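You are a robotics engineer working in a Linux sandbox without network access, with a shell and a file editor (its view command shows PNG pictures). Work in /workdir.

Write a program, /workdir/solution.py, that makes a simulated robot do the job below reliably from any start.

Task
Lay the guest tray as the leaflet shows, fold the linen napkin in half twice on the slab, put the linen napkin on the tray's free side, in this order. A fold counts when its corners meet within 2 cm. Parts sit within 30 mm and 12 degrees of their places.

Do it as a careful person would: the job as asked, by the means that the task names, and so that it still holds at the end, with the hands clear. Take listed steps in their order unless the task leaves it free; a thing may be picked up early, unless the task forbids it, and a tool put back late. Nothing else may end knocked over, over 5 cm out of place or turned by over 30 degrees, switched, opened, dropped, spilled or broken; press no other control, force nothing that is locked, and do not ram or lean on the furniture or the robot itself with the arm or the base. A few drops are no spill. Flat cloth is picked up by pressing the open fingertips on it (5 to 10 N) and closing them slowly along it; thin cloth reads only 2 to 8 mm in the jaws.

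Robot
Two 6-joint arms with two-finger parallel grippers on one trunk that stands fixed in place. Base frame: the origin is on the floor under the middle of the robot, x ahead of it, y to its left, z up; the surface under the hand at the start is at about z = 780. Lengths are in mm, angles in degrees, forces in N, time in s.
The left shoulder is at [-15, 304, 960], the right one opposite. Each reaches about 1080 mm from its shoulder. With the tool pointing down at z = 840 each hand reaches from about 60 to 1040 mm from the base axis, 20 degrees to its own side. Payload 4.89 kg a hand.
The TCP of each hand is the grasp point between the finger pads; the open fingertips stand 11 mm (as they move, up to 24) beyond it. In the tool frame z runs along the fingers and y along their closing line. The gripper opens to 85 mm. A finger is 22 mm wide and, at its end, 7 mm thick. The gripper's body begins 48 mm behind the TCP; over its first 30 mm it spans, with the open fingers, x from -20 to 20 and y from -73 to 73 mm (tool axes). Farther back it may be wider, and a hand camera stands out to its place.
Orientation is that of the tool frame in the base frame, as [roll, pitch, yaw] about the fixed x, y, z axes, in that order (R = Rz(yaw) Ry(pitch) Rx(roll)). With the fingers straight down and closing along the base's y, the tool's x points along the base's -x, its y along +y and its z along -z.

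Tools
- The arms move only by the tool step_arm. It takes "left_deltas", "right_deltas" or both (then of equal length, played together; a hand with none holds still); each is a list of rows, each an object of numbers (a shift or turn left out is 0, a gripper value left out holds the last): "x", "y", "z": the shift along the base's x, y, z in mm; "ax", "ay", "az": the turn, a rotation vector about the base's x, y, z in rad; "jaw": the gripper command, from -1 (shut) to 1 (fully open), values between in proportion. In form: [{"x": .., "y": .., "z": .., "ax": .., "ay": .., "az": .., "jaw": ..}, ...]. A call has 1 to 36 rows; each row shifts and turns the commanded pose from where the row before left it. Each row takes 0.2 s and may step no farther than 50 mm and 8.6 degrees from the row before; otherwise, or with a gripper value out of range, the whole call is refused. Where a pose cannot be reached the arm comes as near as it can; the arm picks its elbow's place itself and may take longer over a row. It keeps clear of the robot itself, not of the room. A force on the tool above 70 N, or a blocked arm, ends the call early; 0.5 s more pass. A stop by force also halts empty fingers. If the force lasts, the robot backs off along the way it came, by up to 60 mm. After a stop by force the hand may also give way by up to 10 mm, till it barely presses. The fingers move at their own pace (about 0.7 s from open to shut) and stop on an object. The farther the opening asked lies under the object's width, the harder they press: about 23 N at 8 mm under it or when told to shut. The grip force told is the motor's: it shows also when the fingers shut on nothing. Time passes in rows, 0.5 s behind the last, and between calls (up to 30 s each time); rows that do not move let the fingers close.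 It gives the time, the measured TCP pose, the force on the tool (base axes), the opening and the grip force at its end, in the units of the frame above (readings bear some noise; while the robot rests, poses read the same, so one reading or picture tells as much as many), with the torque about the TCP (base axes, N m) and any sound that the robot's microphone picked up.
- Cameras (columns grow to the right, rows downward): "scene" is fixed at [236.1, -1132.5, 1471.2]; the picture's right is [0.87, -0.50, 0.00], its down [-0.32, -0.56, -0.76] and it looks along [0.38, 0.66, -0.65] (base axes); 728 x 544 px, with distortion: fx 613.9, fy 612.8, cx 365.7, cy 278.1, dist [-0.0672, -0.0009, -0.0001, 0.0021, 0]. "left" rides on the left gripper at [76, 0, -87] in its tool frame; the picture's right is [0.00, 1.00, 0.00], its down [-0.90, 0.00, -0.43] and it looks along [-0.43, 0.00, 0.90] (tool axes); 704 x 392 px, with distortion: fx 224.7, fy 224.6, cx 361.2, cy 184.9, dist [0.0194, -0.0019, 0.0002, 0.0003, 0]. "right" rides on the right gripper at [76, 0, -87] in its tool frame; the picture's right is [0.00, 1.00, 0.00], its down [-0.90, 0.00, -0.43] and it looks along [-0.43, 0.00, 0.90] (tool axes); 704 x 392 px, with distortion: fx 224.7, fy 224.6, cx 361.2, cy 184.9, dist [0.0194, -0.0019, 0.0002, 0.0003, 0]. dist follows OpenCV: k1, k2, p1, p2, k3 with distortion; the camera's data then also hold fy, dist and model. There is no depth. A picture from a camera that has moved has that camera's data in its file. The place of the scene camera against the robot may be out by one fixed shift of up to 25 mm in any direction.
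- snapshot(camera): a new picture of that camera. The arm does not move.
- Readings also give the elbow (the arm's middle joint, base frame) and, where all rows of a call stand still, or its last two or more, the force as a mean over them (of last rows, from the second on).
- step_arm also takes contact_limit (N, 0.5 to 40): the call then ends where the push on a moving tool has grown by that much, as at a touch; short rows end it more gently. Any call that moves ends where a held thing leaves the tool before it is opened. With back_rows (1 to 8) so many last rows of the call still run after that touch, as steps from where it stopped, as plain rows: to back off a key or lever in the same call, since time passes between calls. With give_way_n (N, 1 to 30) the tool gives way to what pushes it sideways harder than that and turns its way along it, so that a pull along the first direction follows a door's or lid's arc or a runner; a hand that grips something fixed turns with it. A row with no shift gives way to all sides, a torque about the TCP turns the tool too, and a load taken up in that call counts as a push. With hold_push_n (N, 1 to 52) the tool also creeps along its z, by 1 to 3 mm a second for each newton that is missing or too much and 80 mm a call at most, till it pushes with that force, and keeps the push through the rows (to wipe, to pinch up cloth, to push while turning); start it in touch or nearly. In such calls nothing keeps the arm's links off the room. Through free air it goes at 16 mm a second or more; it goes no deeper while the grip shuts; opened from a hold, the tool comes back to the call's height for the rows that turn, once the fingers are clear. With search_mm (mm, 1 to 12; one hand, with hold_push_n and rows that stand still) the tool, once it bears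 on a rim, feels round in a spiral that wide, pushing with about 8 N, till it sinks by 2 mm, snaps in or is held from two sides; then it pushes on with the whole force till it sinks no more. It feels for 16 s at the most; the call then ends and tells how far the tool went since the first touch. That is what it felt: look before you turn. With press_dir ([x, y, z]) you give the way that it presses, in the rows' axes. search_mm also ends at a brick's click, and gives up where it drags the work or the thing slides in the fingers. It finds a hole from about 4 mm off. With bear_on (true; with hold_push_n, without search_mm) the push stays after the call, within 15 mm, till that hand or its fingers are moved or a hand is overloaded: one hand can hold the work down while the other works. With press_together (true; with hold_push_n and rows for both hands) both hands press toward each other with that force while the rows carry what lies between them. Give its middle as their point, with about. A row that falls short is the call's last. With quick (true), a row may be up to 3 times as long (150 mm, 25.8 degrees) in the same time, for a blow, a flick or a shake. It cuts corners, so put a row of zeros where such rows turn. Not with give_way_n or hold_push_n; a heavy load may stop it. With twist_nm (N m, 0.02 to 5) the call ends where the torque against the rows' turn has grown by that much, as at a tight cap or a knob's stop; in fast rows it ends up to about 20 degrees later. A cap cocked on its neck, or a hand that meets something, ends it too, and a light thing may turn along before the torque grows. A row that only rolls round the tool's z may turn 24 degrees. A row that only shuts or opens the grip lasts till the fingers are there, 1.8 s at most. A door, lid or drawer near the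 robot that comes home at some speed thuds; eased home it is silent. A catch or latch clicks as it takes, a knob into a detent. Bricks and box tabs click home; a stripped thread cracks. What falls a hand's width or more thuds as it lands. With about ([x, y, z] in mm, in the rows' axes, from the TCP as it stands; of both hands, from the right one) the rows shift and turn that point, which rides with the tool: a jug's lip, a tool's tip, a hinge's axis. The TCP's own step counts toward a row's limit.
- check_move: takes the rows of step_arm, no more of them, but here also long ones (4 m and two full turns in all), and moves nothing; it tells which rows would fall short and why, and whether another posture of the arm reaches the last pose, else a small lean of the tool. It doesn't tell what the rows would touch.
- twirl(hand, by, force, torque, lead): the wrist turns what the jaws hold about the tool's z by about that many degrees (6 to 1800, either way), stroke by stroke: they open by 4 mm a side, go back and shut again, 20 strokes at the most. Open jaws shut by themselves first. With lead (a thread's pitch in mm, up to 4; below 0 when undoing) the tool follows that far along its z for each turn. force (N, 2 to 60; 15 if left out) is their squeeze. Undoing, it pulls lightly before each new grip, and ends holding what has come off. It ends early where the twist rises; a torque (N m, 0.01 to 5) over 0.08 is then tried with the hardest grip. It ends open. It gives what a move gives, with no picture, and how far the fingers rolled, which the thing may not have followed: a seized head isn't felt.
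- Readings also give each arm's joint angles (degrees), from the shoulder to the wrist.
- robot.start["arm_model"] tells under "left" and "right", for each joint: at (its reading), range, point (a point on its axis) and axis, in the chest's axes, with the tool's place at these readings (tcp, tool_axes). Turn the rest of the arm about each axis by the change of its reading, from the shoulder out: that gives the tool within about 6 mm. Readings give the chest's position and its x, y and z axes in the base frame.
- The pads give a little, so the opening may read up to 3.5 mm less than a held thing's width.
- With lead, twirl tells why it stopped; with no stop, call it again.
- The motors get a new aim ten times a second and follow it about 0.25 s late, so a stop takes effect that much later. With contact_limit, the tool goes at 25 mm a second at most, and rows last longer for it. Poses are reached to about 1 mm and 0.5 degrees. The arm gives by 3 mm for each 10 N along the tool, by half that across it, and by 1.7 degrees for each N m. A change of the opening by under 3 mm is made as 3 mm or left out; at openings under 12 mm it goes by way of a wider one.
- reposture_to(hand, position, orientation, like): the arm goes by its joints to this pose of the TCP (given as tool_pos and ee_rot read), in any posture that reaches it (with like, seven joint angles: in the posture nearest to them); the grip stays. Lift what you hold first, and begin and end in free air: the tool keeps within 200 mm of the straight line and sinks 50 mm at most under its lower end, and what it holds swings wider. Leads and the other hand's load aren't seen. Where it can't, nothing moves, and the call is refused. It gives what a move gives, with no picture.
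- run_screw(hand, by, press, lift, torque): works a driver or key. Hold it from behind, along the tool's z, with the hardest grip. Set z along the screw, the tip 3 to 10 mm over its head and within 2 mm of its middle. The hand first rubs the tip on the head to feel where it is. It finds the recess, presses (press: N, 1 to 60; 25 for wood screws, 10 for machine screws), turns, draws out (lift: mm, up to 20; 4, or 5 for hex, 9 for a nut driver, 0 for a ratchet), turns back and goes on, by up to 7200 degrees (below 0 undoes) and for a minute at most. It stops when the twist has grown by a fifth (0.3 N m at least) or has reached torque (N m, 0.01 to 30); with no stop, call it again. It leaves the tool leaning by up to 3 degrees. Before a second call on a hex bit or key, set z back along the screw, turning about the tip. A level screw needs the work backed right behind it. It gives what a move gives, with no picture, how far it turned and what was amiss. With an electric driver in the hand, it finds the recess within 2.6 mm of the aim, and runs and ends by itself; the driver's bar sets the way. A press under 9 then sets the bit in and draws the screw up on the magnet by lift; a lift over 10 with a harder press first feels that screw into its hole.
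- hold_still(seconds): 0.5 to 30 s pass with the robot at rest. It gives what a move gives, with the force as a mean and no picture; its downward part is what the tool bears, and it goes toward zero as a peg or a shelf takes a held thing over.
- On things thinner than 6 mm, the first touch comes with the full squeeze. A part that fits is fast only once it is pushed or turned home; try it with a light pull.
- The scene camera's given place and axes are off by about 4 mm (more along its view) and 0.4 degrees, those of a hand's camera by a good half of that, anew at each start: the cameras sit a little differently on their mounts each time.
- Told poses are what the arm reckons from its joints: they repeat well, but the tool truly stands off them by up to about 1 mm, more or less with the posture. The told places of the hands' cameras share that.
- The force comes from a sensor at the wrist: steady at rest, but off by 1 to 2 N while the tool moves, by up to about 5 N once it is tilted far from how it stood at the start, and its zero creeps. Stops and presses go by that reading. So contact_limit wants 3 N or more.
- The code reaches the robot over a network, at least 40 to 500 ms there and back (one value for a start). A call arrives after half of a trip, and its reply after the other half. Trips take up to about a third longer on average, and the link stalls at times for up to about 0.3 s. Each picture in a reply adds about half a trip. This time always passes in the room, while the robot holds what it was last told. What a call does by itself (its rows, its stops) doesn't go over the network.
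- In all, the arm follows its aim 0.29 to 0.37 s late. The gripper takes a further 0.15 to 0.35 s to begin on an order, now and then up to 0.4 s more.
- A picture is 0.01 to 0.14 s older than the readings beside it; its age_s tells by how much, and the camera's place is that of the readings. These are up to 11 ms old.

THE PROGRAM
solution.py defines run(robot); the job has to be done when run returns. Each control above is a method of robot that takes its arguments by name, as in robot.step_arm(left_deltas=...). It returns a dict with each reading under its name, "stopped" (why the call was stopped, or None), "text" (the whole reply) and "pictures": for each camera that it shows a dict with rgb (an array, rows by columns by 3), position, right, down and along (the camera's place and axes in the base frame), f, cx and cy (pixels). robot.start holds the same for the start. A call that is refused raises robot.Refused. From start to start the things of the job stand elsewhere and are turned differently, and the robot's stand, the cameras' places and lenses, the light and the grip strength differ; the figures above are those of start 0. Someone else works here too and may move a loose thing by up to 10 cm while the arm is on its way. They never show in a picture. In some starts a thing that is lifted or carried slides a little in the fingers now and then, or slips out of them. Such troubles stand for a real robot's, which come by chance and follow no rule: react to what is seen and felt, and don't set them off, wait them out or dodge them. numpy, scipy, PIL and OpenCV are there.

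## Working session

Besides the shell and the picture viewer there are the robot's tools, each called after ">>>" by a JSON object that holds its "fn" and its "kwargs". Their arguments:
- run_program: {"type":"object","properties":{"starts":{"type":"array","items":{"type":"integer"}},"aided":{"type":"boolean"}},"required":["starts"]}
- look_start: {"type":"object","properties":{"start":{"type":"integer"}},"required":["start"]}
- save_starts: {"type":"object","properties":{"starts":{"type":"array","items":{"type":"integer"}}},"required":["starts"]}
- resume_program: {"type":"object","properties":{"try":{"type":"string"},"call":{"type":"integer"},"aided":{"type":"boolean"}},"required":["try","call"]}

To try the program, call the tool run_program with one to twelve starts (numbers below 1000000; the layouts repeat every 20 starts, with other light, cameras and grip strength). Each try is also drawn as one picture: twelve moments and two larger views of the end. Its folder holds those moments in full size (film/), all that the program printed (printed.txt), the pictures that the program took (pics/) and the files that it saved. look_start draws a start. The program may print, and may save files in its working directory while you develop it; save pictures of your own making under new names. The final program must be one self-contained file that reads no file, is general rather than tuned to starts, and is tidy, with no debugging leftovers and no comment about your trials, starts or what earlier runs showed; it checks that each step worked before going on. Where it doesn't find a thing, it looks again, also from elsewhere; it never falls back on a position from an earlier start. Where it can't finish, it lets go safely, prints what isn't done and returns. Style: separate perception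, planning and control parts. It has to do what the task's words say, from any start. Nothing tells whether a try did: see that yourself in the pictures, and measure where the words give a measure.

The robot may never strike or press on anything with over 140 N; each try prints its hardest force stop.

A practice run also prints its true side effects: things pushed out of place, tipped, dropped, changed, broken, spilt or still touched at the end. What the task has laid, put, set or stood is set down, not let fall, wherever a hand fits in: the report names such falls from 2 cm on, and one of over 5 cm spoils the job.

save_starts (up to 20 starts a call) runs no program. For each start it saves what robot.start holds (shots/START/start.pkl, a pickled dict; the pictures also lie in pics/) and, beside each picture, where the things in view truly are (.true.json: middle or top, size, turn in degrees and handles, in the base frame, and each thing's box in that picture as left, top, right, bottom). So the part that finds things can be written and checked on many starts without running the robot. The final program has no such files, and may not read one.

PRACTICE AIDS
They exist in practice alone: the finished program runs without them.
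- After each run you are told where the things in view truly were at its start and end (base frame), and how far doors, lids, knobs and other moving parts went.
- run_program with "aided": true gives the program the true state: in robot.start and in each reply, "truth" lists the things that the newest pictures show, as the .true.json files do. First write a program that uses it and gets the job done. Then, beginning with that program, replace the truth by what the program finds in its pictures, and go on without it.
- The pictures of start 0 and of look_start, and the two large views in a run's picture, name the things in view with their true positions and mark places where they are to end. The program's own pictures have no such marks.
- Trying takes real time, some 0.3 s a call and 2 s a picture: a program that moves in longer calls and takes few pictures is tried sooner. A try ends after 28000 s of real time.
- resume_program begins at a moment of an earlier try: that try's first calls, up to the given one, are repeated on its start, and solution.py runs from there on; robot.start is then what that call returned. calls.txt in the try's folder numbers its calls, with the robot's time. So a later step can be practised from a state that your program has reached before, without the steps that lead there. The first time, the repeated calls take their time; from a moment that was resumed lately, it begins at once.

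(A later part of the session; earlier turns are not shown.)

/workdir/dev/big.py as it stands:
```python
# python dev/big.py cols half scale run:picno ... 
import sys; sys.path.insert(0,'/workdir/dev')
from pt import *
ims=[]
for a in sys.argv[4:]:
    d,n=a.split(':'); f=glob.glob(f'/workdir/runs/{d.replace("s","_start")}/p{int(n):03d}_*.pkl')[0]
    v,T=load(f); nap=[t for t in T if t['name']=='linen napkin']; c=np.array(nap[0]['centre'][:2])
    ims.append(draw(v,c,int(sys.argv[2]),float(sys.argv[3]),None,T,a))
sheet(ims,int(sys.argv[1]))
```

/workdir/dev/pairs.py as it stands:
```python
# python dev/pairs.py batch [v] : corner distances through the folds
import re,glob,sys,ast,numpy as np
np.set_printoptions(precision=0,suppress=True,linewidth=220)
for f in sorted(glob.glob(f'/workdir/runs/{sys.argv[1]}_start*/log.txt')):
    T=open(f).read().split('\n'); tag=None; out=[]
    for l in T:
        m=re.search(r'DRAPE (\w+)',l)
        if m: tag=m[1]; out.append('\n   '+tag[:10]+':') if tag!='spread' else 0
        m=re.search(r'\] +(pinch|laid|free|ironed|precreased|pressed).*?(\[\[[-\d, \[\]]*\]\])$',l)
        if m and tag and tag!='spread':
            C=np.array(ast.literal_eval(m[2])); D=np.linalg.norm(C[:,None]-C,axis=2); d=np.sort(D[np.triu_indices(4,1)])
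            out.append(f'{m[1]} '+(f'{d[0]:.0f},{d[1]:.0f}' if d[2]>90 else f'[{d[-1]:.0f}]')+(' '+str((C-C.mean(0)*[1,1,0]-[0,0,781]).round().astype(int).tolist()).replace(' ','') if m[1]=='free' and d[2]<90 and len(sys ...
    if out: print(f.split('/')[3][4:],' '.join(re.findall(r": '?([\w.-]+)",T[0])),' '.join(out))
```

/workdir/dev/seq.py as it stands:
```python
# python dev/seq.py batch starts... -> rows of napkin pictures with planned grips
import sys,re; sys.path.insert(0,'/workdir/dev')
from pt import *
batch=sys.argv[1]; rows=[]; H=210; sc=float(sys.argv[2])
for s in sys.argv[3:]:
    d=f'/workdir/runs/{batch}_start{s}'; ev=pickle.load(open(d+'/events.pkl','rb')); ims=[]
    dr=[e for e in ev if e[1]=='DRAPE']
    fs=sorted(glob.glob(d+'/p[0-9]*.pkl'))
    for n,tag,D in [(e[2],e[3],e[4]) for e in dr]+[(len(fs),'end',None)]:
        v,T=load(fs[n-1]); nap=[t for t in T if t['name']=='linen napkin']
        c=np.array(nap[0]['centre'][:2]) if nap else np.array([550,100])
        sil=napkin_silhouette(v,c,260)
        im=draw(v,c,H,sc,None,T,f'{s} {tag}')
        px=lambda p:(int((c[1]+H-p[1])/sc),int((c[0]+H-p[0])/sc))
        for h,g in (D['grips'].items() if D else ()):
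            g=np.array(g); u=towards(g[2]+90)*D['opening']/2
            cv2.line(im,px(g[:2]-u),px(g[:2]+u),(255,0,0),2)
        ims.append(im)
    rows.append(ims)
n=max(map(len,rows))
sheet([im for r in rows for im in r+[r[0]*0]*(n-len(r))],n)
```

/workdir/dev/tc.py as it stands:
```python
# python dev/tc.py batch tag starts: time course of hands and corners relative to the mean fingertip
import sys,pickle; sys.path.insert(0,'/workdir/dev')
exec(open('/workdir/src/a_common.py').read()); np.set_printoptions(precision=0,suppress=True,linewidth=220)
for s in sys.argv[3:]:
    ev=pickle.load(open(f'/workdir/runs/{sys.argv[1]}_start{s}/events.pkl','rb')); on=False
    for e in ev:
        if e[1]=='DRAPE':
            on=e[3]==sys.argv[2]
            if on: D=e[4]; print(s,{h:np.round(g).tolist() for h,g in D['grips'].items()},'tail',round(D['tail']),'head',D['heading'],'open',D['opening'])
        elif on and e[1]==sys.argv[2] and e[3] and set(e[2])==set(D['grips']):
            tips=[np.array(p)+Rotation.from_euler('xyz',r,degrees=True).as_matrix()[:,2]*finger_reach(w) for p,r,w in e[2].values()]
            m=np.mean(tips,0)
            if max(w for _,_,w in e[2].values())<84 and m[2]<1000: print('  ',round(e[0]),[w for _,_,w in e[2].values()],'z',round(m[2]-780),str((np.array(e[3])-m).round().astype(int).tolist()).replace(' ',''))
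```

```bash
cd /workdir; python dev/pairs.py 047 v; python dev/tk.py 047 | sed 's/before//; s/| laid[^|]*//' | cut -c1-120
```

```text
start60 30 12 0 9 22 1 90_25_82 
   fold_once: pinch 240,244 laid 2,12 free 3,10 
   fold_again: pinch 3,20 laid [28] free [29] [[-6,3,0],[8,-12,1],[8,0,0],[-9,9,11]] 
   serve: pinch [23] laid [55] free [120] [[-59,-60,3],[17,5,3],[28,23,3],[14,32,11]]
start62 27 14 1 6 14 1 0_15_82 
   fold_once: pinch 242,243 laid 3,4 free 3,4 
   fold_again: pinch 5,9 laid [21] free [21] [[7,8,1],[-12,-2,0],[0,-3,1],[5,-2,0]] 
   serve: pinch [13] laid [47] free [27] [[-2,-3,3],[2,18,4],[-2,-9,3],[2,-7,3]]
start64 30 16 1 9 14 1 45_20_82 
   fold_once: pinch 242,243 laid 6,8 free 5,8 
   fold_again: pinch 7,16 laid [22] free [22] [[-1,-3,0],[-10,-3,9],[9,7,4],[3,0,3]] 
   serve: pinch [18] laid [34] free [32] [[-3,18,3],[-9,-8,10],[9,2,8],[3,-13,5]]
start66 30 12 1 13 14 1 0_0_82 
   fold_once: pinch 237,242 laid 6,17 free 6,17 
   fold_again: pinch 8,16 laid [28] free [28] [[12,12,0],[-1,-3,0],[1,-9,2],[-12,-1,7]] 
   serve: pinch [30] laid [32] free [26] [[15,8,3],[-1,-1,3],[-5,-9,6],[-10,3,10]]
start67 33 16 1 9 22 1 45_0_82 
   fold_once: pinch 240,242 laid 3,10 free 3,10 
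   fold_again: pinch 3,17 laid [36] free [38] [[22,14,2],[-10,0,0],[-7,-10,0],[-4,-3,0]] 
   serve: pinch [51] laid [41] free [46] [[27,6,3],[-19,6,3],[-6,-8,3],[-1,-4,3]]
start68 33 12 1 13 22 1 0_15_82 
   fold_once: pinch 240,241 laid 3,4 free 3,4 
   fold_again: pinch 1,6 laid 1,6 free 1,4
start69 30 12 0 9 14 1 0_30_82 
   fold_once: pinch 219,241 laid 9,69 free 9,69 
   fold_again: pinch 7,66 laid [34] free [33] [[-2,-4,0],[-2,22,1],[0,-10,0],[4,-8,6]] 
   serve: pinch [31] laid [35] free [39] [[8,-2,3],[-24,-6,7],[4,-2,3],[12,10,6]]
start70 30 12 1 13 14 1 90_25_82 
   fold_once: pinch 238,241 laid 2,6 free 2,6 
   fold_again: pinch 2,7 laid 2,7 free 2,7
60 30 12 r  31,-1,-5 | pinch 12,-2,-1 | hang 9,-4,-12 | down 14,-2,-1 | open 11,1,-1 | diag 340
60 30 12 l  11,-34,19 | pinch 11,-31,17 | hang 4,-35,15 | down 7,-34,17 | open 19,-41,17 | diag 226
60 30 12 r  30,-1,-4 | pinch 8,-0,-2 | hang 17,-2,-7 | down 21,-0,-3 | open 31,-5,-22 | diag 373
60 30 12 l  32,-1,-3 | pinch 13,-1,-1 | hang 10,0,-13 | down 10,-1,-12 | open 47,-1,-23 | diag 352
61 27 10 l  7,9,-4 | pinch 16,13,-1 | hang 10,17,-13 | down 13,16,-3 | open 19,8,-1 | diag 261
61 27 10 r  27,3,-4 | pinch 10,4,-2 | hang 12,5,-7 | down 12,4,-2 | open 6,-1,10 | diag 373
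61 27 10 r  31,-0,-5 | pinch 5,-2,-2 | hang 7,-3,-5 | down 7,-3,-2 | open 35,-2,-1 | diag 383
61 27 10 l  3,-10,-4 | pinch -1,-17,-3 | hang 0,-17,-2 | down -0,-16,-2 | open 8,-13,-2 | diag 282
62 27 14 r  29,-1,-4 | pinch 12,-3,-1 | hang 10,-3,-11 | down 14,-2,-1 | open 33,-3,-1 | diag 387
62 27 14 l  30,3,-4 | pinch 7,3,-1 | hang 10,-3,-8 | down 13,-3,-1 | open 1,30,1 | diag 385
63 30 16 r  17,-13,-5 | pinch 1,-13,-1 | hang 1,-12,-6 | down -0,-12,-7 | open 29,-8,-25 | diag 248
63 30 16 l  35,1,-4 | pinch 11,0,-1 | hang 8,-135,-197 | down -210,-113,-23 | open -210,-112,-22 | diag 62
63 30 16 l  16,-21,-4 | pinch 26,-31,-1 | hang 8,-13,-49 | down 34,-12,-0 | open 61,-7,0 | diag 238
63 30 16 r  24,25,-0 | pinch 9,25,1 | hang -5,23,-8 | down -8,21,-3 | open 14,17,4 | diag 302
63 30 16 r  32,9,-5 | pinch 15,8,0 | hang 10,8,-14 | down 16,7,-1 | open 36,8,0 | diag 252
63 30 16 l  7,22,10 | pinch -0,30,19 | hang -1,29,18 | down -1,29,17 | open -17,28,14 | diag 298
64 30 16 r  31,-3,0 | pinch 13,-4,1 | hang 9,-3,-12 | down 15,-3,1 | open 39,-3,1 | diag 381
64 30 16 l  30,-33,6 | pinch 5,-38,1 | hang -1,-38,-5 | down 5,-38,2 | open 42,-37,2 | diag 256
64 30 16 r  33,-1,-2 | pinch 8,-1,-0 | hang 26,17,-6 | down 12,23,13 | open 39,11,-0 | diag 390
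64 30 16 l  31,-2,-3 | pinch 12,-2,-1 | hang 11,-3,-10 | down 14,-2,-0 | open 17,12,1 | diag 374
65 33 16 r  36,10,-3 | pinch 20,8,0 | hang 15,10,-14 | down 15,9,-12 | open 9,3,-22 | diag 323
65 33 16 l  15,19,-4 | pinch 1,20,-2 | hang 1,30,-63 | down -39,26,-22 | open -39,26,-23 | diag 283
65 33 16 r  36,0,-4 | pinch 14,1,-1 | hang 3,27,-35 | down 9,30,-1 | open 25,18,-0 | diag 367
65 33 16 l  37,-2,-4 | pinch 18,-3,0 | hang 11,-3,-15 | down 19,-3,0 | open 33,-7,-1 | diag 347
65 33 16 r  36,-16,-4 | pinch 25,-13,-0 | hang 21,-6,10 | down 24,-10,2 | open 47,-9,0 | diag 341
65 33 16 l  6,-20,-4 | pinch 16,-29,-1 | hang 5,-26,-25 | down 14,-34,1 | open 3,-23,1 | diag 198
66 30 12 r  31,-2,-3 | pinch 12,-2,-1 | hang 9,-1,-12 | down 15,-1,-0 | open 38,-1,-0 | diag 351
66 30 12 l  34,-5,-4 | pinch 13,-11,-1 | hang 10,-13,-10 | down 12,-16,-1 | open 37,-15,-1 | diag 355
67 33 16 r  37,-2,-4 | pinch 17,-1,1 | hang 13,-2,-11 | down 18,-1,0 | open 42,-2,1 | diag 363
67 33 16 l  37,2,-3 | pinch 14,1,-0 | hang 13,-12,-20 | down -5,-16,-1 | open -30,-16,-1 | diag 344
68 33 12 r  32,-2,-5 | pinch 14,-1,-2 | hang 9,-3,-14 | down 17,-2,-1 | open 33,-6,-1 | diag 374
68 33 12 r  38,-2,-5 | pinch 23,5,-2 | hang 28,13,-13 | down 17,13,11 | open 22,-6,-0 | diag 376
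68 33 12 l  34,1,-4 | pinch 17,-1,-1 | hang 11,-5,-17 | down 18,-3,-1 | open 37,1,0 | diag 379
69 30 12 r  33,-2,-4 | pinch 15,-3,-0 | hang 9,-3,-13 | down 9,-3,-12 | open 26,-12,-24 | diag 297
69 30 12 l  35,0,-4 | pinch 14,0,-1 | hang 14,-190,-185 | down -153,-22,-23 | open -153,-22,-24 | diag 147
69 30 12 r  29,3,-4 | pinch 12,3,-1 | hang 5,3,-10 | down 10,3,-1 | open 29,3,-1 | diag 326
69 30 12 l  14,-42,-4 | pinch 14,-40,2 | hang 10,-43,-0 | down 11,-43,2 | open -12,-42,1 | diag 326
69 30 12 l  31,0,-1 | pinch 25,-3,-1 | hang -111,-171,-209 | down -268,-47,9 | open -307,-52,9 | diag 264
69 30 12 r  32,-2,-4 | pinch 12,-4,-1 | hang 6,-5,-13 | down 12,-6,-1 | open 30,-4,-1 | diag 315
69 30 12 l  33,1,-3 | pinch 11,1,-1 | hang 27,-11,-10 | down 22,-14,16 | open 42,-3,-1 | diag 381
69 30 12 r  33,0,-3 | pinch 13,2,-1 | hang 12,-0,-9 | down 15,-1,0 | open 30,-1,-1 | diag 362
70 30 12 l  33,-5,-4 | pinch 17,-10,-2 | hang 26,-11,-19 | down 29,-11,-3 | open 47,-9,-2 | diag 386
70 30 12 r  36,-3,-3 | pinch 16,0,-3 | hang 7,-4,-16 | down 16,0,-4 | open 13,17,-2 | diag 358
71 27 10 l  6,7,-4 | pinch 0,1,1 | hang 0,1,-0 | down -0,0,1 | open 10,-9,1 | diag 306
71 27 10 r  7,28,-3 | pinch 1,24,11 | hang -6,13,-40 | down -8,23,-1 | open -2,20,3 | diag 327
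71 27 10 r  32,-2,-5 | pinch 16,8,-2 | hang 26,15,-13 | down 27,15,-1 | open 35,-3,-1 | diag 380
71 27 10 l  7,-8,-5 | pinch 0,-4,-1 | hang -1,-7,-1 | down -0,-7,-1 | open 13,-14,-1 | diag 309
71 27 10 l  34,-2,-4 | pinch 11,-3,-0 | hang 6,2,-16 | down 13,-3,-0 | open 42,-3,-0 | diag 391
71 27 10 r  29,6,-5 | pinch 9,6,-0 | hang 6,7,-6 | down 9,6,-0 | open 8,2,1 | diag 306
71 27 10 l  30,2,-3 | pinch 9,1,-0 | hang -142,-179,-209 | down -245,2,-23 | open -245,2,-24 | diag 59
71 27 10 r  30,-4,-4 | pinch 11,-4,-0 | hang 6,-3,-10 | down 6,-3,-8 | open 7,-6,-25 | diag 262
```

```bash
cd /workdir && for s in 68 70 66; do awk '/DRAPE fold_again/,0' runs/047_start$s/log.txt | cut -c1-170 | head -9; done; python dev/tc.py 047 fold_again 60 62 64 66 67 | grep -vE "z (7.|9.) " | cut -c1-120
```

```text
[370] DRAPE fold_again {'left': [644.0, 50.0, -0.0], 'right': [737.0, 49.0, 180.0]} tail 90 end [634.4  48.9] head 180 hang 95 room [12. -7.]
[383]       push 5 [(83.5, 12.5), (84.0, 13.5)]
[431]       push 15 [(88.1, 13.0), (3.6, 13.3)]
[433]   pinch [88.1, 3.1] [[758, -45, 782], [758, 137, 783], [759, 143, 781], [757, -45, 781]]
[433]   laid False [88.1, 3.1] [[758, -45, 782], [758, 137, 783], [759, 143, 781], [757, -45, 781]]
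[441] STOPPED stopped in row 4 (left hand): the held thing left the tool; the commanded pose is now the measured one
[441]     off 72.6 False {'left': [-0.9, 0.2, -72.6, -0.1, -0.1, -0.0], 'right': [-0.4, -1.1, -43.3, 0.0, 0.1, -0.0]}
[441]   free [[753, -58, 782], [758, 145, 782], [761, 147, 781], [752, -58, 781]]
[448]   seen 23 area 0.38 True rect [690.7  46.2] 88.5 [212.6 137.6] gaps [0.5 2.4 4.4 7.9] [[753, -58, 782], [758, 145, 782], [761, 147, 781], [752, -58, 781]]
[350] DRAPE fold_again {'left': [662.0, 71.0, -180.0], 'right': [554.0, 71.0, 0.0]} tail 270 end [579.8  70.8] head 180 hang 95 room [14.3 -4.7]
[361]       push 5 [(82.4, 14.5), (83.5, 14.3)]
[423]       push 15 [(81.2, 14.5), (6.1, 14.6)]
[425]   pinch [80.0, 2.9] [[547, 168, 781], [548, 167, 782], [550, -21, 784], [555, -25, 781]]
[425]   laid False [80.0, 2.9] [[547, 168, 781], [548, 167, 782], [550, -21, 784], [555, -25, 781]]
[433] STOPPED stopped in row 4 (left hand): the held thing left the tool; the commanded pose is now the measured one
[433]     off 64.4 False {'left': [-2.8, 1.5, -64.3, -0.0, -0.2, 0.1], 'right': [0.3, -0.8, -39.5, 0.1, -0.5, -0.3]}
[433]   free [[553, 177, 781], [554, 176, 782], [557, -31, 783], [563, -35, 781]]
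[440]   seen 26 area 0.36 True rect [612.4  71.2] 91.4 [202.1 134.2] gaps [8.9 9.5 4.3 5.8] [[553, 177, 781], [554, 176, 782], [557, -31, 783], [563, -36, 781]]
[272] DRAPE fold_again {'left': [542.0, 214.0, 1.0], 'right': [649.0, 215.0, 181.0]} tail 91 end [543.  198.4] head 205 hang 95 room [20.  2.]
[283]       push 5 [(83.2, 10.8), (83.6, 12.6)]
[294]       push 15 [(3.2, 22.7), (7.2, 12.8)]
[295]   pinch [3.2, 6.8] [[659, 110, 781], [657, 117, 785], [664, 307, 782], [650, 301, 785]]
[297]     off 4.7 True {'left': [-0.7, -0.1, -2.1, -0.2, 0.0, -0.0], 'right': [-0.9, -0.3, -4.6, 0.3, -0.2, -0.1]}
[304]   laid True [3.2, 3.6] [[665, 195, 781], [652, 180, 781], [654, 174, 784], [641, 182, 788]]
[308]   free [[666, 195, 781], [653, 180, 781], [655, 174, 783], [642, 182, 788]]
[314]   seen 21 area 0.24 True rect [576.6 216.1] 118.1 [140.9 129.8] gaps [ 6.9  8.1 11.9  5.2] [[666, 195, 781], [653, 180, 781], [655, 174, 783], [642, 182, 788]]
[316] DONE fold_again True [[666, 195, 781], [653, 180, 781], [655, 174, 783], [642, 182, 788]]
60 {'left': [605.0, 61.0, -1.0], 'right': [699.0, 60.0, 179.0]} tail 89 head 180 open 82
   365 [82.1, 82.1] z 6 [[-66,-138,-3],[-64,-136,-5],[-58,138,-5],[-64,135,2]]
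   368 [83.2, 82.9] z 4 [[-66,-137,-2],[-65,-135,-3],[-59,138,-3],[-65,135,4]]
   372 [46.4, 44.0] z 4 [[-65,-120,-1],[-63,-120,-3],[-60,122,-3],[-63,116,6]]
   374 [2.7, 3.5] z 5 [[-55,-109,-2],[-53,-110,-4],[-58,107,-4],[-67,92,5]]
   376 [2.7, 2.4] z 59 [[-56,-79,-58],[-54,-79,-58],[-59,79,-58],[-67,64,-49]]
   380 [2.7, 2.4] z 135 [[-13,56,-104],[-6,47,-111],[2,58,-112],[11,70,-86]]
   384 [2.7, 2.7] z 8 [[96,59,-7],[109,45,-6],[109,56,-7],[93,66,4]]
   386 [30.0, 29.7] z 8 [[96,62,-7],[110,47,-6],[110,59,-7],[94,68,4]]
62 {'left': [543.0, 115.0, 0.0], 'right': [650.0, 115.0, 180.0]} tail 90 head 180 open 82
   238 [82.3, 82.3] z 5 [[66,-139,-4],[67,-137,-2],[67,133,-3],[66,137,-4]]
   239 [82.7, 82.7] z 3 [[66,-139,-2],[67,-137,0],[67,133,-1],[66,137,-2]]
   247 [3.6, 3.6] z 3 [[63,-107,-2],[65,-98,0],[66,92,-1],[65,97,-2]]
   248 [3.6, 3.6] z 4 [[63,-107,-3],[65,-98,-1],[66,92,-2],[65,97,-3]]
   250 [3.6, 3.6] z 59 [[51,-90,-58],[54,-81,-57],[66,60,-58],[66,65,-58]]
   253 [3.6, 3.1] z 134 [[-13,-52,-111],[-20,-62,-93],[7,-67,-91],[1,-65,-98]]
   258 [4.0, 3.1] z 9 [[100,-56,-7],[82,-66,-8],[93,-69,-6],[97,-68,-8]]
   260 [29.6, 30.4] z 9 [[99,-57,-7],[80,-66,-8],[92,-67,-7],[97,-66,-8]]
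64 {'left': [630.0, 150.0, 0.0], 'right': [737.0, 151.0, 180.0]} tail 90 head 180 open 82
   338 [82.9, 83.2] z 2 [[70,-138,3],[69,132,4],[66,139,-1],[69,-135,-1]]
   351 [4.3, 3.2] z 2 [[70,-99,5],[68,93,2],[62,107,-1],[67,-102,-1]]
   353 [4.3, 3.2] z 2 [[70,-99,5],[68,93,2],[62,107,-1],[67,-102,-1]]
   354 [4.1, 3.2] z 58 [[71,-82,-54],[66,70,-54],[60,84,-57],[70,-81,-57]]
   358 [4.1, 3.2] z 135 [[-15,-70,-103],[12,-70,-82],[16,-64,-106],[-8,-69,-102]]
   362 [4.1, 3.2] z 8 [[101,-69,-7],[91,-69,2],[111,-60,-2],[105,-66,-4]]
   364 [29.9, 29.9] z 8 [[101,-69,-7],[92,-68,1],[112,-59,-3],[106,-66,-4]]
66 {'left': [542.0, 214.0, 1.0], 'right': [649.0, 215.0, 181.0]} tail 91 head 205 open 82
   281 [82.0, 82.0] z 5 [[67,-142,-4],[67,-137,0],[69,129,-4],[53,124,0]]
   283 [83.2, 83.6] z 3 [[66,-142,-2],[67,-136,2],[68,128,-2],[52,124,2]]
   294 [3.2, 7.2] z 3 [[62,-105,-2],[61,-98,2],[68,93,-1],[54,87,2]]
   295 [3.2, 6.8] z 3 [[63,-104,-2],[61,-97,2],[68,93,-1],[54,87,2]]
   297 [3.2, 3.6] z 57 [[63,-73,-56],[64,-65,-53],[68,64,-56],[54,59,-52]]
   301 [3.2, 3.6] z 136 [[39,-47,-111],[21,-60,-96],[56,-54,-79],[44,-39,-82]]
   304 [3.2, 3.6] z 7 [[122,-4,-6],[109,-19,-6],[111,-25,-3],[98,-17,1]]
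   306 [30.0, 30.4] z 7 [[123,-3,-6],[110,-18,-6],[112,-24,-4],[99,-16,1]]
67 {'left': [588.0, 200.0, -0.0], 'right': [680.0, 199.0, 180.0]} tail 90 head 180 open 82
   310 [82.5, 82.5] z 5 [[68,-141,-4],[68,-133,2],[69,135,-4],[66,134,-4]]
   311 [83.6, 83.6] z 3 [[67,-141,-2],[67,-133,4],[68,135,-2],[65,134,-2]]
   320 [5.7, 7.6] z 3 [[65,-111,-2],[66,-94,2],[65,99,-2],[62,99,-2]]
   322 [5.3, 7.2] z 3 [[65,-112,-2],[66,-96,2],[66,99,-2],[63,98,-2]]
   324 [2.3, 2.7] z 57 [[50,-97,-56],[53,-81,-51],[77,60,-56],[74,62,-57]]
   328 [2.3, 2.7] z 135 [[4,-51,-126],[-14,-57,-104],[17,-79,-77],[6,-70,-88]]
   332 [2.3, 2.7] z 9 [[117,-51,-6],[86,-64,-9],[90,-75,-8],[92,-68,-8]]
   334 [30.4, 30.0] z 10 [[119,-51,-7],[87,-64,-9],[91,-75,-9],[93,-68,-9]]
```

```bash
cd /workdir && A=""; for s in 60 62 64 66 67 69; do for t in close_fold_again close_serve; do n=$(ls runs/047_start$s/p*_$t.pkl | sed 's/.*\/p\([0-9]*\)_.*/\1/'); A="$A 047s$s:$n"; done; done; for s in 68 70; do n=$(ls runs/047_start$s/p[0-9]*.pkl | tail -1 | sed 's/.*\/p\([0-9]*\)_.*/\1/'); A="$A 047s$s:$n"; done; python dev/big.py 4 115 0.6 $A
```

```text
(no output)
```

View /workdir/tmp/a.png

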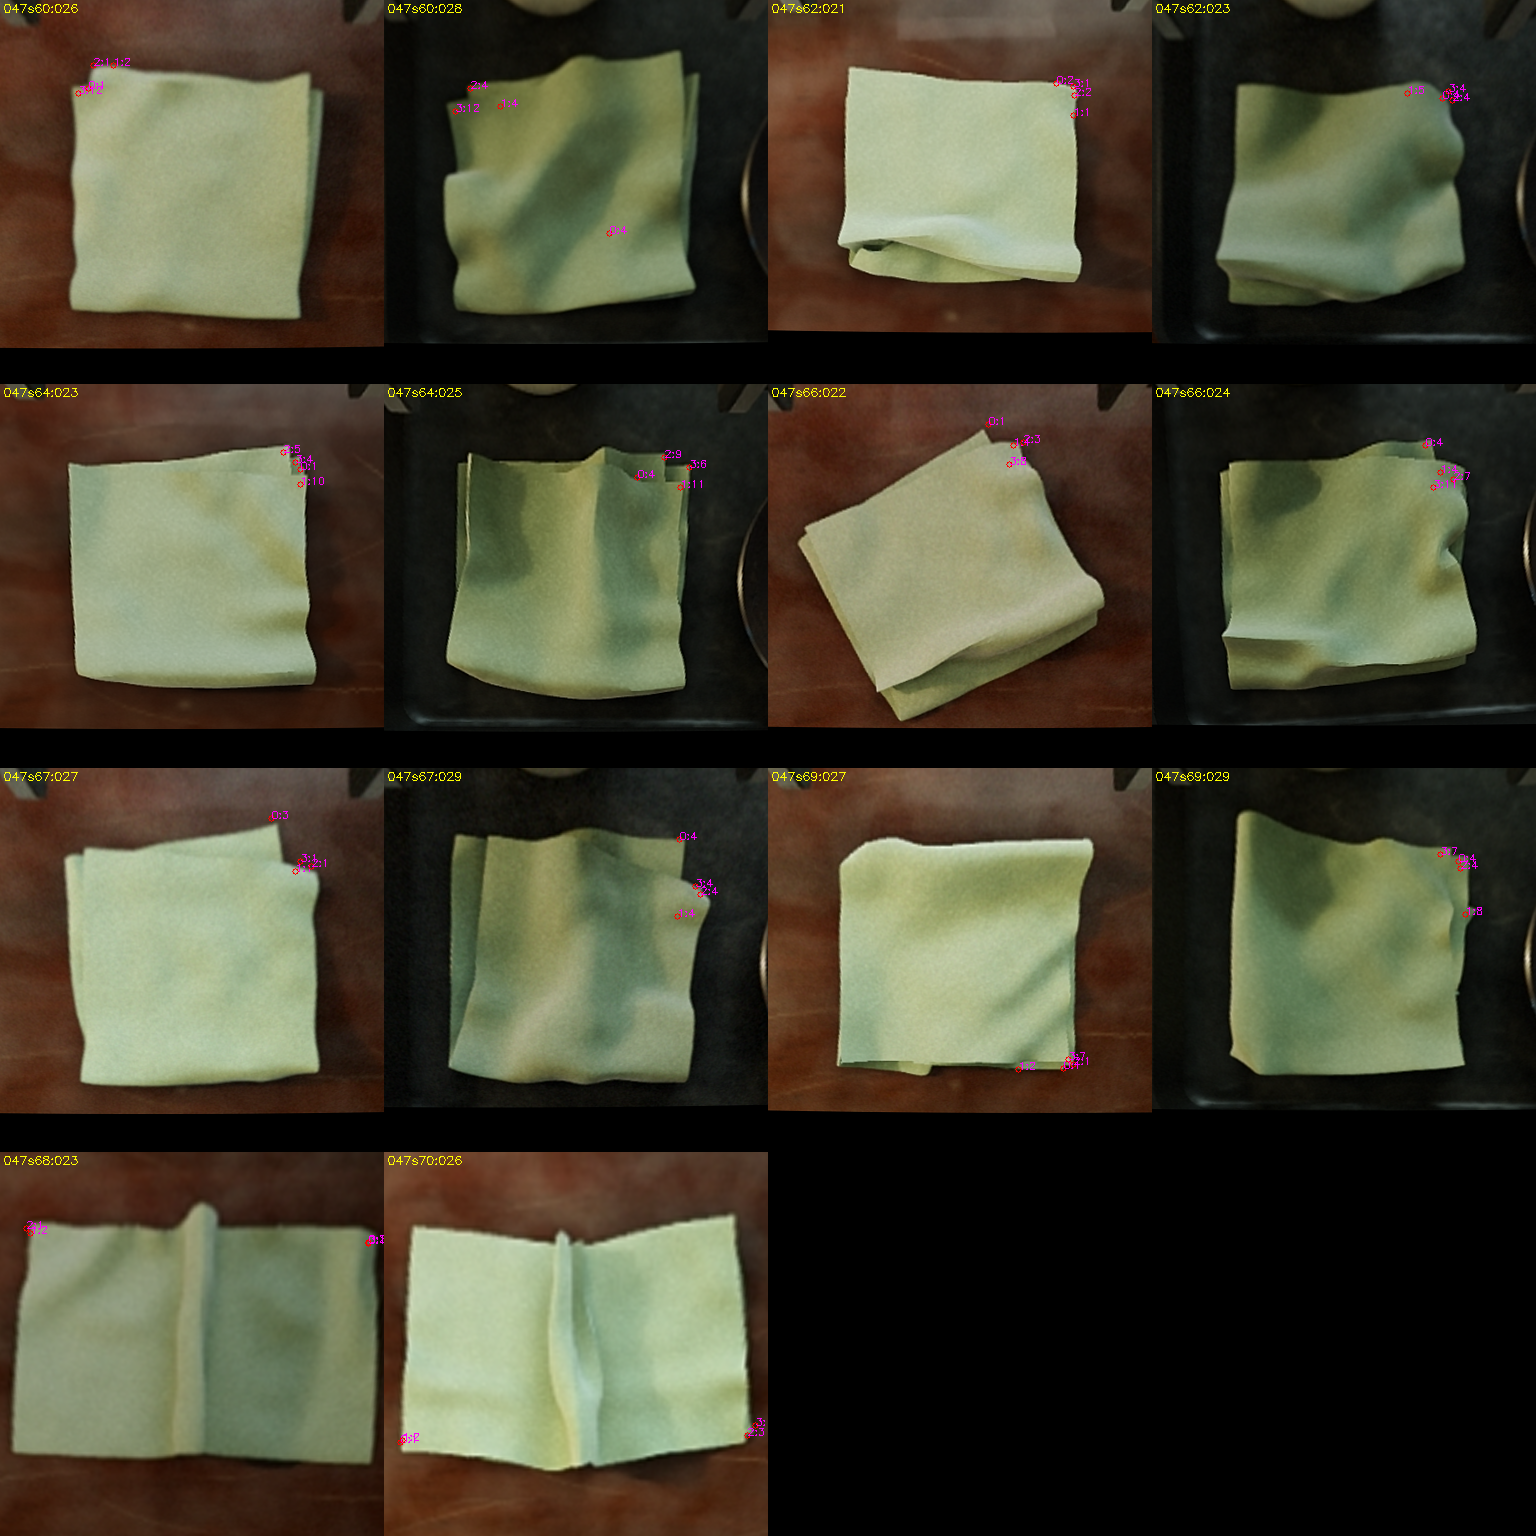

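```bash
cd /workdir
sed -n '60,66p' runs/047_start63/calls.txt | cut -c1-260; for s in 63 69 71 65; do echo == $s; grep -E "DRAPE|  pinch|guarded|laid|STOP|TEXT| off" runs/047_start$s/log.txt | awk '/DRAPE/{p=1} p' | sed 's/\[\[[-0-9, ]*\], \[[-0-9, ]*\], \[[-0-9, ]*\], \[[-0-9, ]*\]\]$//; s/DRAPE.*room/D/; s/stopped in row//; s/; the commanded.*//; s/  */ /g' | cut -c1-90 | awk '{printf "%s | ", $0} /laid/{print ""}' | cut -c1-260 | head -8; done; python dev/seq.py 047 1.9 61 63 65 69 71
```

```text
60 170.8 s step_arm
61 172.0 s step_arm
62 177.0 s step_arm
63 178.8 s step_arm
64 180.6 s step_arm
65 185.8 s step_arm
66 186.1 s snapshot
== 63
[97] D [14.3 13.1] | [110] pinch [2.1]  | [127] laid True [2.1]  | 
[136] off 4.9 True {'right': [-1.5, -0.2, -4.7, -0.0, -0.1, -0.1]} | [142] D [20. 17.5] | [160] pinch [2.1, 0.8]  | [171] guarded False [[-0.3, 68.5, -0.4], [2.0, -68.9, -0.1]] [2.1, 0.0] | [177] laid False [2.1, 0.0]  | 
[186] D [3.8 1. ] | [203] pinch [2.1, 8.1]  | [214] guarded False [[-4.6, -96.0, 0.6], [0.9, 93.7, -2.3]] [1.6, 2.1] | [220] laid True [1.6, 2.1]  | 
[229] off 4.1 True {'left': [-1.3, 0.9, -3.4, -0.0, -0.4, 0.3], 'right': [-0.3, -0.5, -4.1 | [234] D [13.5 9. ] | [252] pinch [2.1, 3.6]  | [261] guarded False [[-0.5, 71.1, -1.6], [-3.8, -75.5, 0.4]] [2.1, 3.1] | [267] laid True [2.1, 3.1]  | 
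[277] off 4.1 True {'right': [-1.0, -1.3, -3.8, -0.0, -0.3, -0.3], 'left': [-0.5, 0.4, -2. | [285] D [20. 7.4] | [302] pinch [0.0, 2.1]  | [302] laid False [0.0, 2.1]  | 
[312] D [20. 15.6] | [325] pinch [1.6]  | [340] laid True [1.6]  | 
[349] off 3.2 True {'left': [-0.8, -0.1, -3.1, -0.0, -0.1, -0.1]} | [352] D [20. 19.] | [369] pinch [2.1]  | [384] laid True [2.1]  | 
== 69
[82] D [20. 18.9] | [92] pinch [2.0]  | [108] laid True [2.0]  | 
[116] off 3.4 True {'right': [-0.8, 0.1, -3.3, 0.0, 0.0, 0.0]} | [122] D [20. 17.3] | [136] pinch [2.0, 0.0]  | [136] laid False [2.0, 0.0]  | 
[145] D [20. 17.3] | [158] pinch [2.4, 1.5]  | [164] STOPPED 18 (left hand): the held thing left the tool | [168] laid False [2.4, 0.0]  | 
[177] D [20. 15.7] | [195] pinch [4.4, 2.4]  | [207] guarded False [[-2.1, 47.3, -0.0], [2.3, -46.2, -0.4]] [2.0, 2.4] | [212] laid True [2.0, 2.4]  | 
[220] off 4.7 True {'right': [-0.3, -1.6, -4.4, -0.0, -0.0, -0.4], 'left': [-0.6, 0.7, -3. | [225] D [19.3 16.3] | [239] pinch [1.5, 2.0]  | [247] guarded False [[-4.8, -86.2, 0.7], [-0.1, 83.4, -1.1]] [1.5, 2.0] | [252] laid True [1.5, 2.0]  | 
[260] off 3.5 True {'left': [-0.8, 0.6, -3.2, -0.0, -0.4, 0.3], 'right': [-1.1, -1.2, -3.1 | [266] D [20. 16.4] | [278] pinch [0.0]  | [278] laid False [0.0]  | 
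[285] D [ 2.7 -1.5] | [300] pinch [1.5, 2.0]  | [310] guarded False [[0.5, -67.2, -0.1], [0.4, 68.0, -0.3]] [1.5, 2.0] | [315] laid True [1.5, 2.0]  | 
[324] off 3.7 True {'left': [-0.1, 1.0, -3.3, -0.1, 0.1, 0.2], 'right': [-0.6, -1.1, -3.5, | [338] D [20. 17.] | [354] pinch [2.0, 2.0]  | [362] laid True [2.0, 2.0]  | 
== 71
[104] D [20. 17.9] | [115] pinch [2.0]  | [130] laid True [2.0]  | 
[139] off 3.8 True {'right': [-1.2, -0.4, -3.6, -0.0, -0.4, -0.0]} | [145] D [20. 16.2] | [157] pinch [2.0]  | [171] laid True [2.0]  | 
[180] off 3.2 True {'left': [-1.3, -0.1, -2.9, -0.0, -0.4, -0.6]} | [182] D [20. 18.2] | [201] pinch [2.8, 1.5]  | [212] guarded False [[-6.7, -66.3, 0.7], [5.9, 67.5, 0.8]] [2.8, 1.5] | [218] laid True [2.8, 1.5]  | 
[226] off 4.0 True {'left': [-0.6, -0.5, -3.9, 0.0, -0.2, 0.2], 'right': [-0.3, -0.6, -3.6 | [231] D [20. 5.3] | [248] pinch [1.5, 2.4]  | [256] guarded False [[-2.0, 87.7, 1.0], [-0.6, -89.8, 1.2]] [1.5, 2.4] | [262] laid True [1.5, 2.4]  | 
[271] off 4.5 True {'right': [-0.4, -0.4, -4.5, 0.0, 0.0, 0.0], 'left': [-1.1, 0.0, -3.1,  | [277] D [20. 18.5] | [292] pinch [1.5, 2.0]  | [301] guarded False [[-0.8, -65.5, -0.2], [0.7, 65.2, 0.8]] [2.0, 2.0] | [307] laid True [1.5, 2.0]  | 
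[315] off 3.9 True {'left': [-0.7, 0.4, -3.0, 0.0, 0.2, 0.2], 'right': [0.7, -0.2, -3.8, 0 | [320] D [20. 15.6] | [335] pinch [2.0, 2.0]  | [344] STOPPED 8 (left hand): the held thing left the tool | [344] guarded False [[0.3, -66.4, 0.2], [-1.9, 63.8, -0.7]] 
[358] D [20. 15.4] | [373] pinch [2.4]  | [388] laid True [2.4]  | 
[396] off 4.3 True {'right': [-0.4, -0.6, -4.2, -0.0, -0.4, 0.2]} | 
== 65
[87] D [16.9 15.8] | [98] pinch [2.2]  | [114] laid True [2.2]  | 
[123] off 3.5 True {'right': [-0.8, 0.1, -3.4, 0.0, -0.2, 0.2]} | [128] D [8.8 4.3] | [149] pinch [2.5, 1.1]  | [161] laid False [2.5, 0.4]  | 
[172] D [20. 18.4] | [188] pinch [0.7, 2.2]  | [196] guarded False [[0.5, 68.0, 0.9], [-0.1, -68.5, 0.6]] [0.7, 2.2] | [202] laid True [0.7, 2.2]  | 
[212] off 5.0 True {'right': [0.1, -2.9, -4.1, -0.0, 0.1, -0.4], 'left': [0.2, 1.9, -3.9,  | [216] D [20. 5.2] | [239] pinch [0.0, 2.5]  | [239] laid False [0.0, 2.5]  | 
[292] off 3.0 True {'left': [-0.4, 0.1, -3.0, 0.0, 0.2, 0.4]} | [355] D [20. 15.3] | [370] pinch [0.0, 1.4]  | [370] laid False [0.0, 1.4]  | 
[379] D [20. 18.4] | [392] pinch [1.4]  | [407] laid True [1.4]  | 
[416] off 4.4 True {'left': [-1.6, 0.8, -4.0, 0.1, -0.2, 0.1]} | [419] D [10.9 8.4] | [438] pinch [7.2, 2.2]  | [446] guarded False [[1.8, 104.5, 0.1], [-0.9, -104.9, 0.3]] [3.2, 2.2] | [452] laid True [3.2, 2.2]  | 
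[462] off 3.5 True {'right': [-0.1, -0.4, -3.4, -0.0, 0.3, -0.2], 'left': [-0.5, 0.2, -3.5 | 
```

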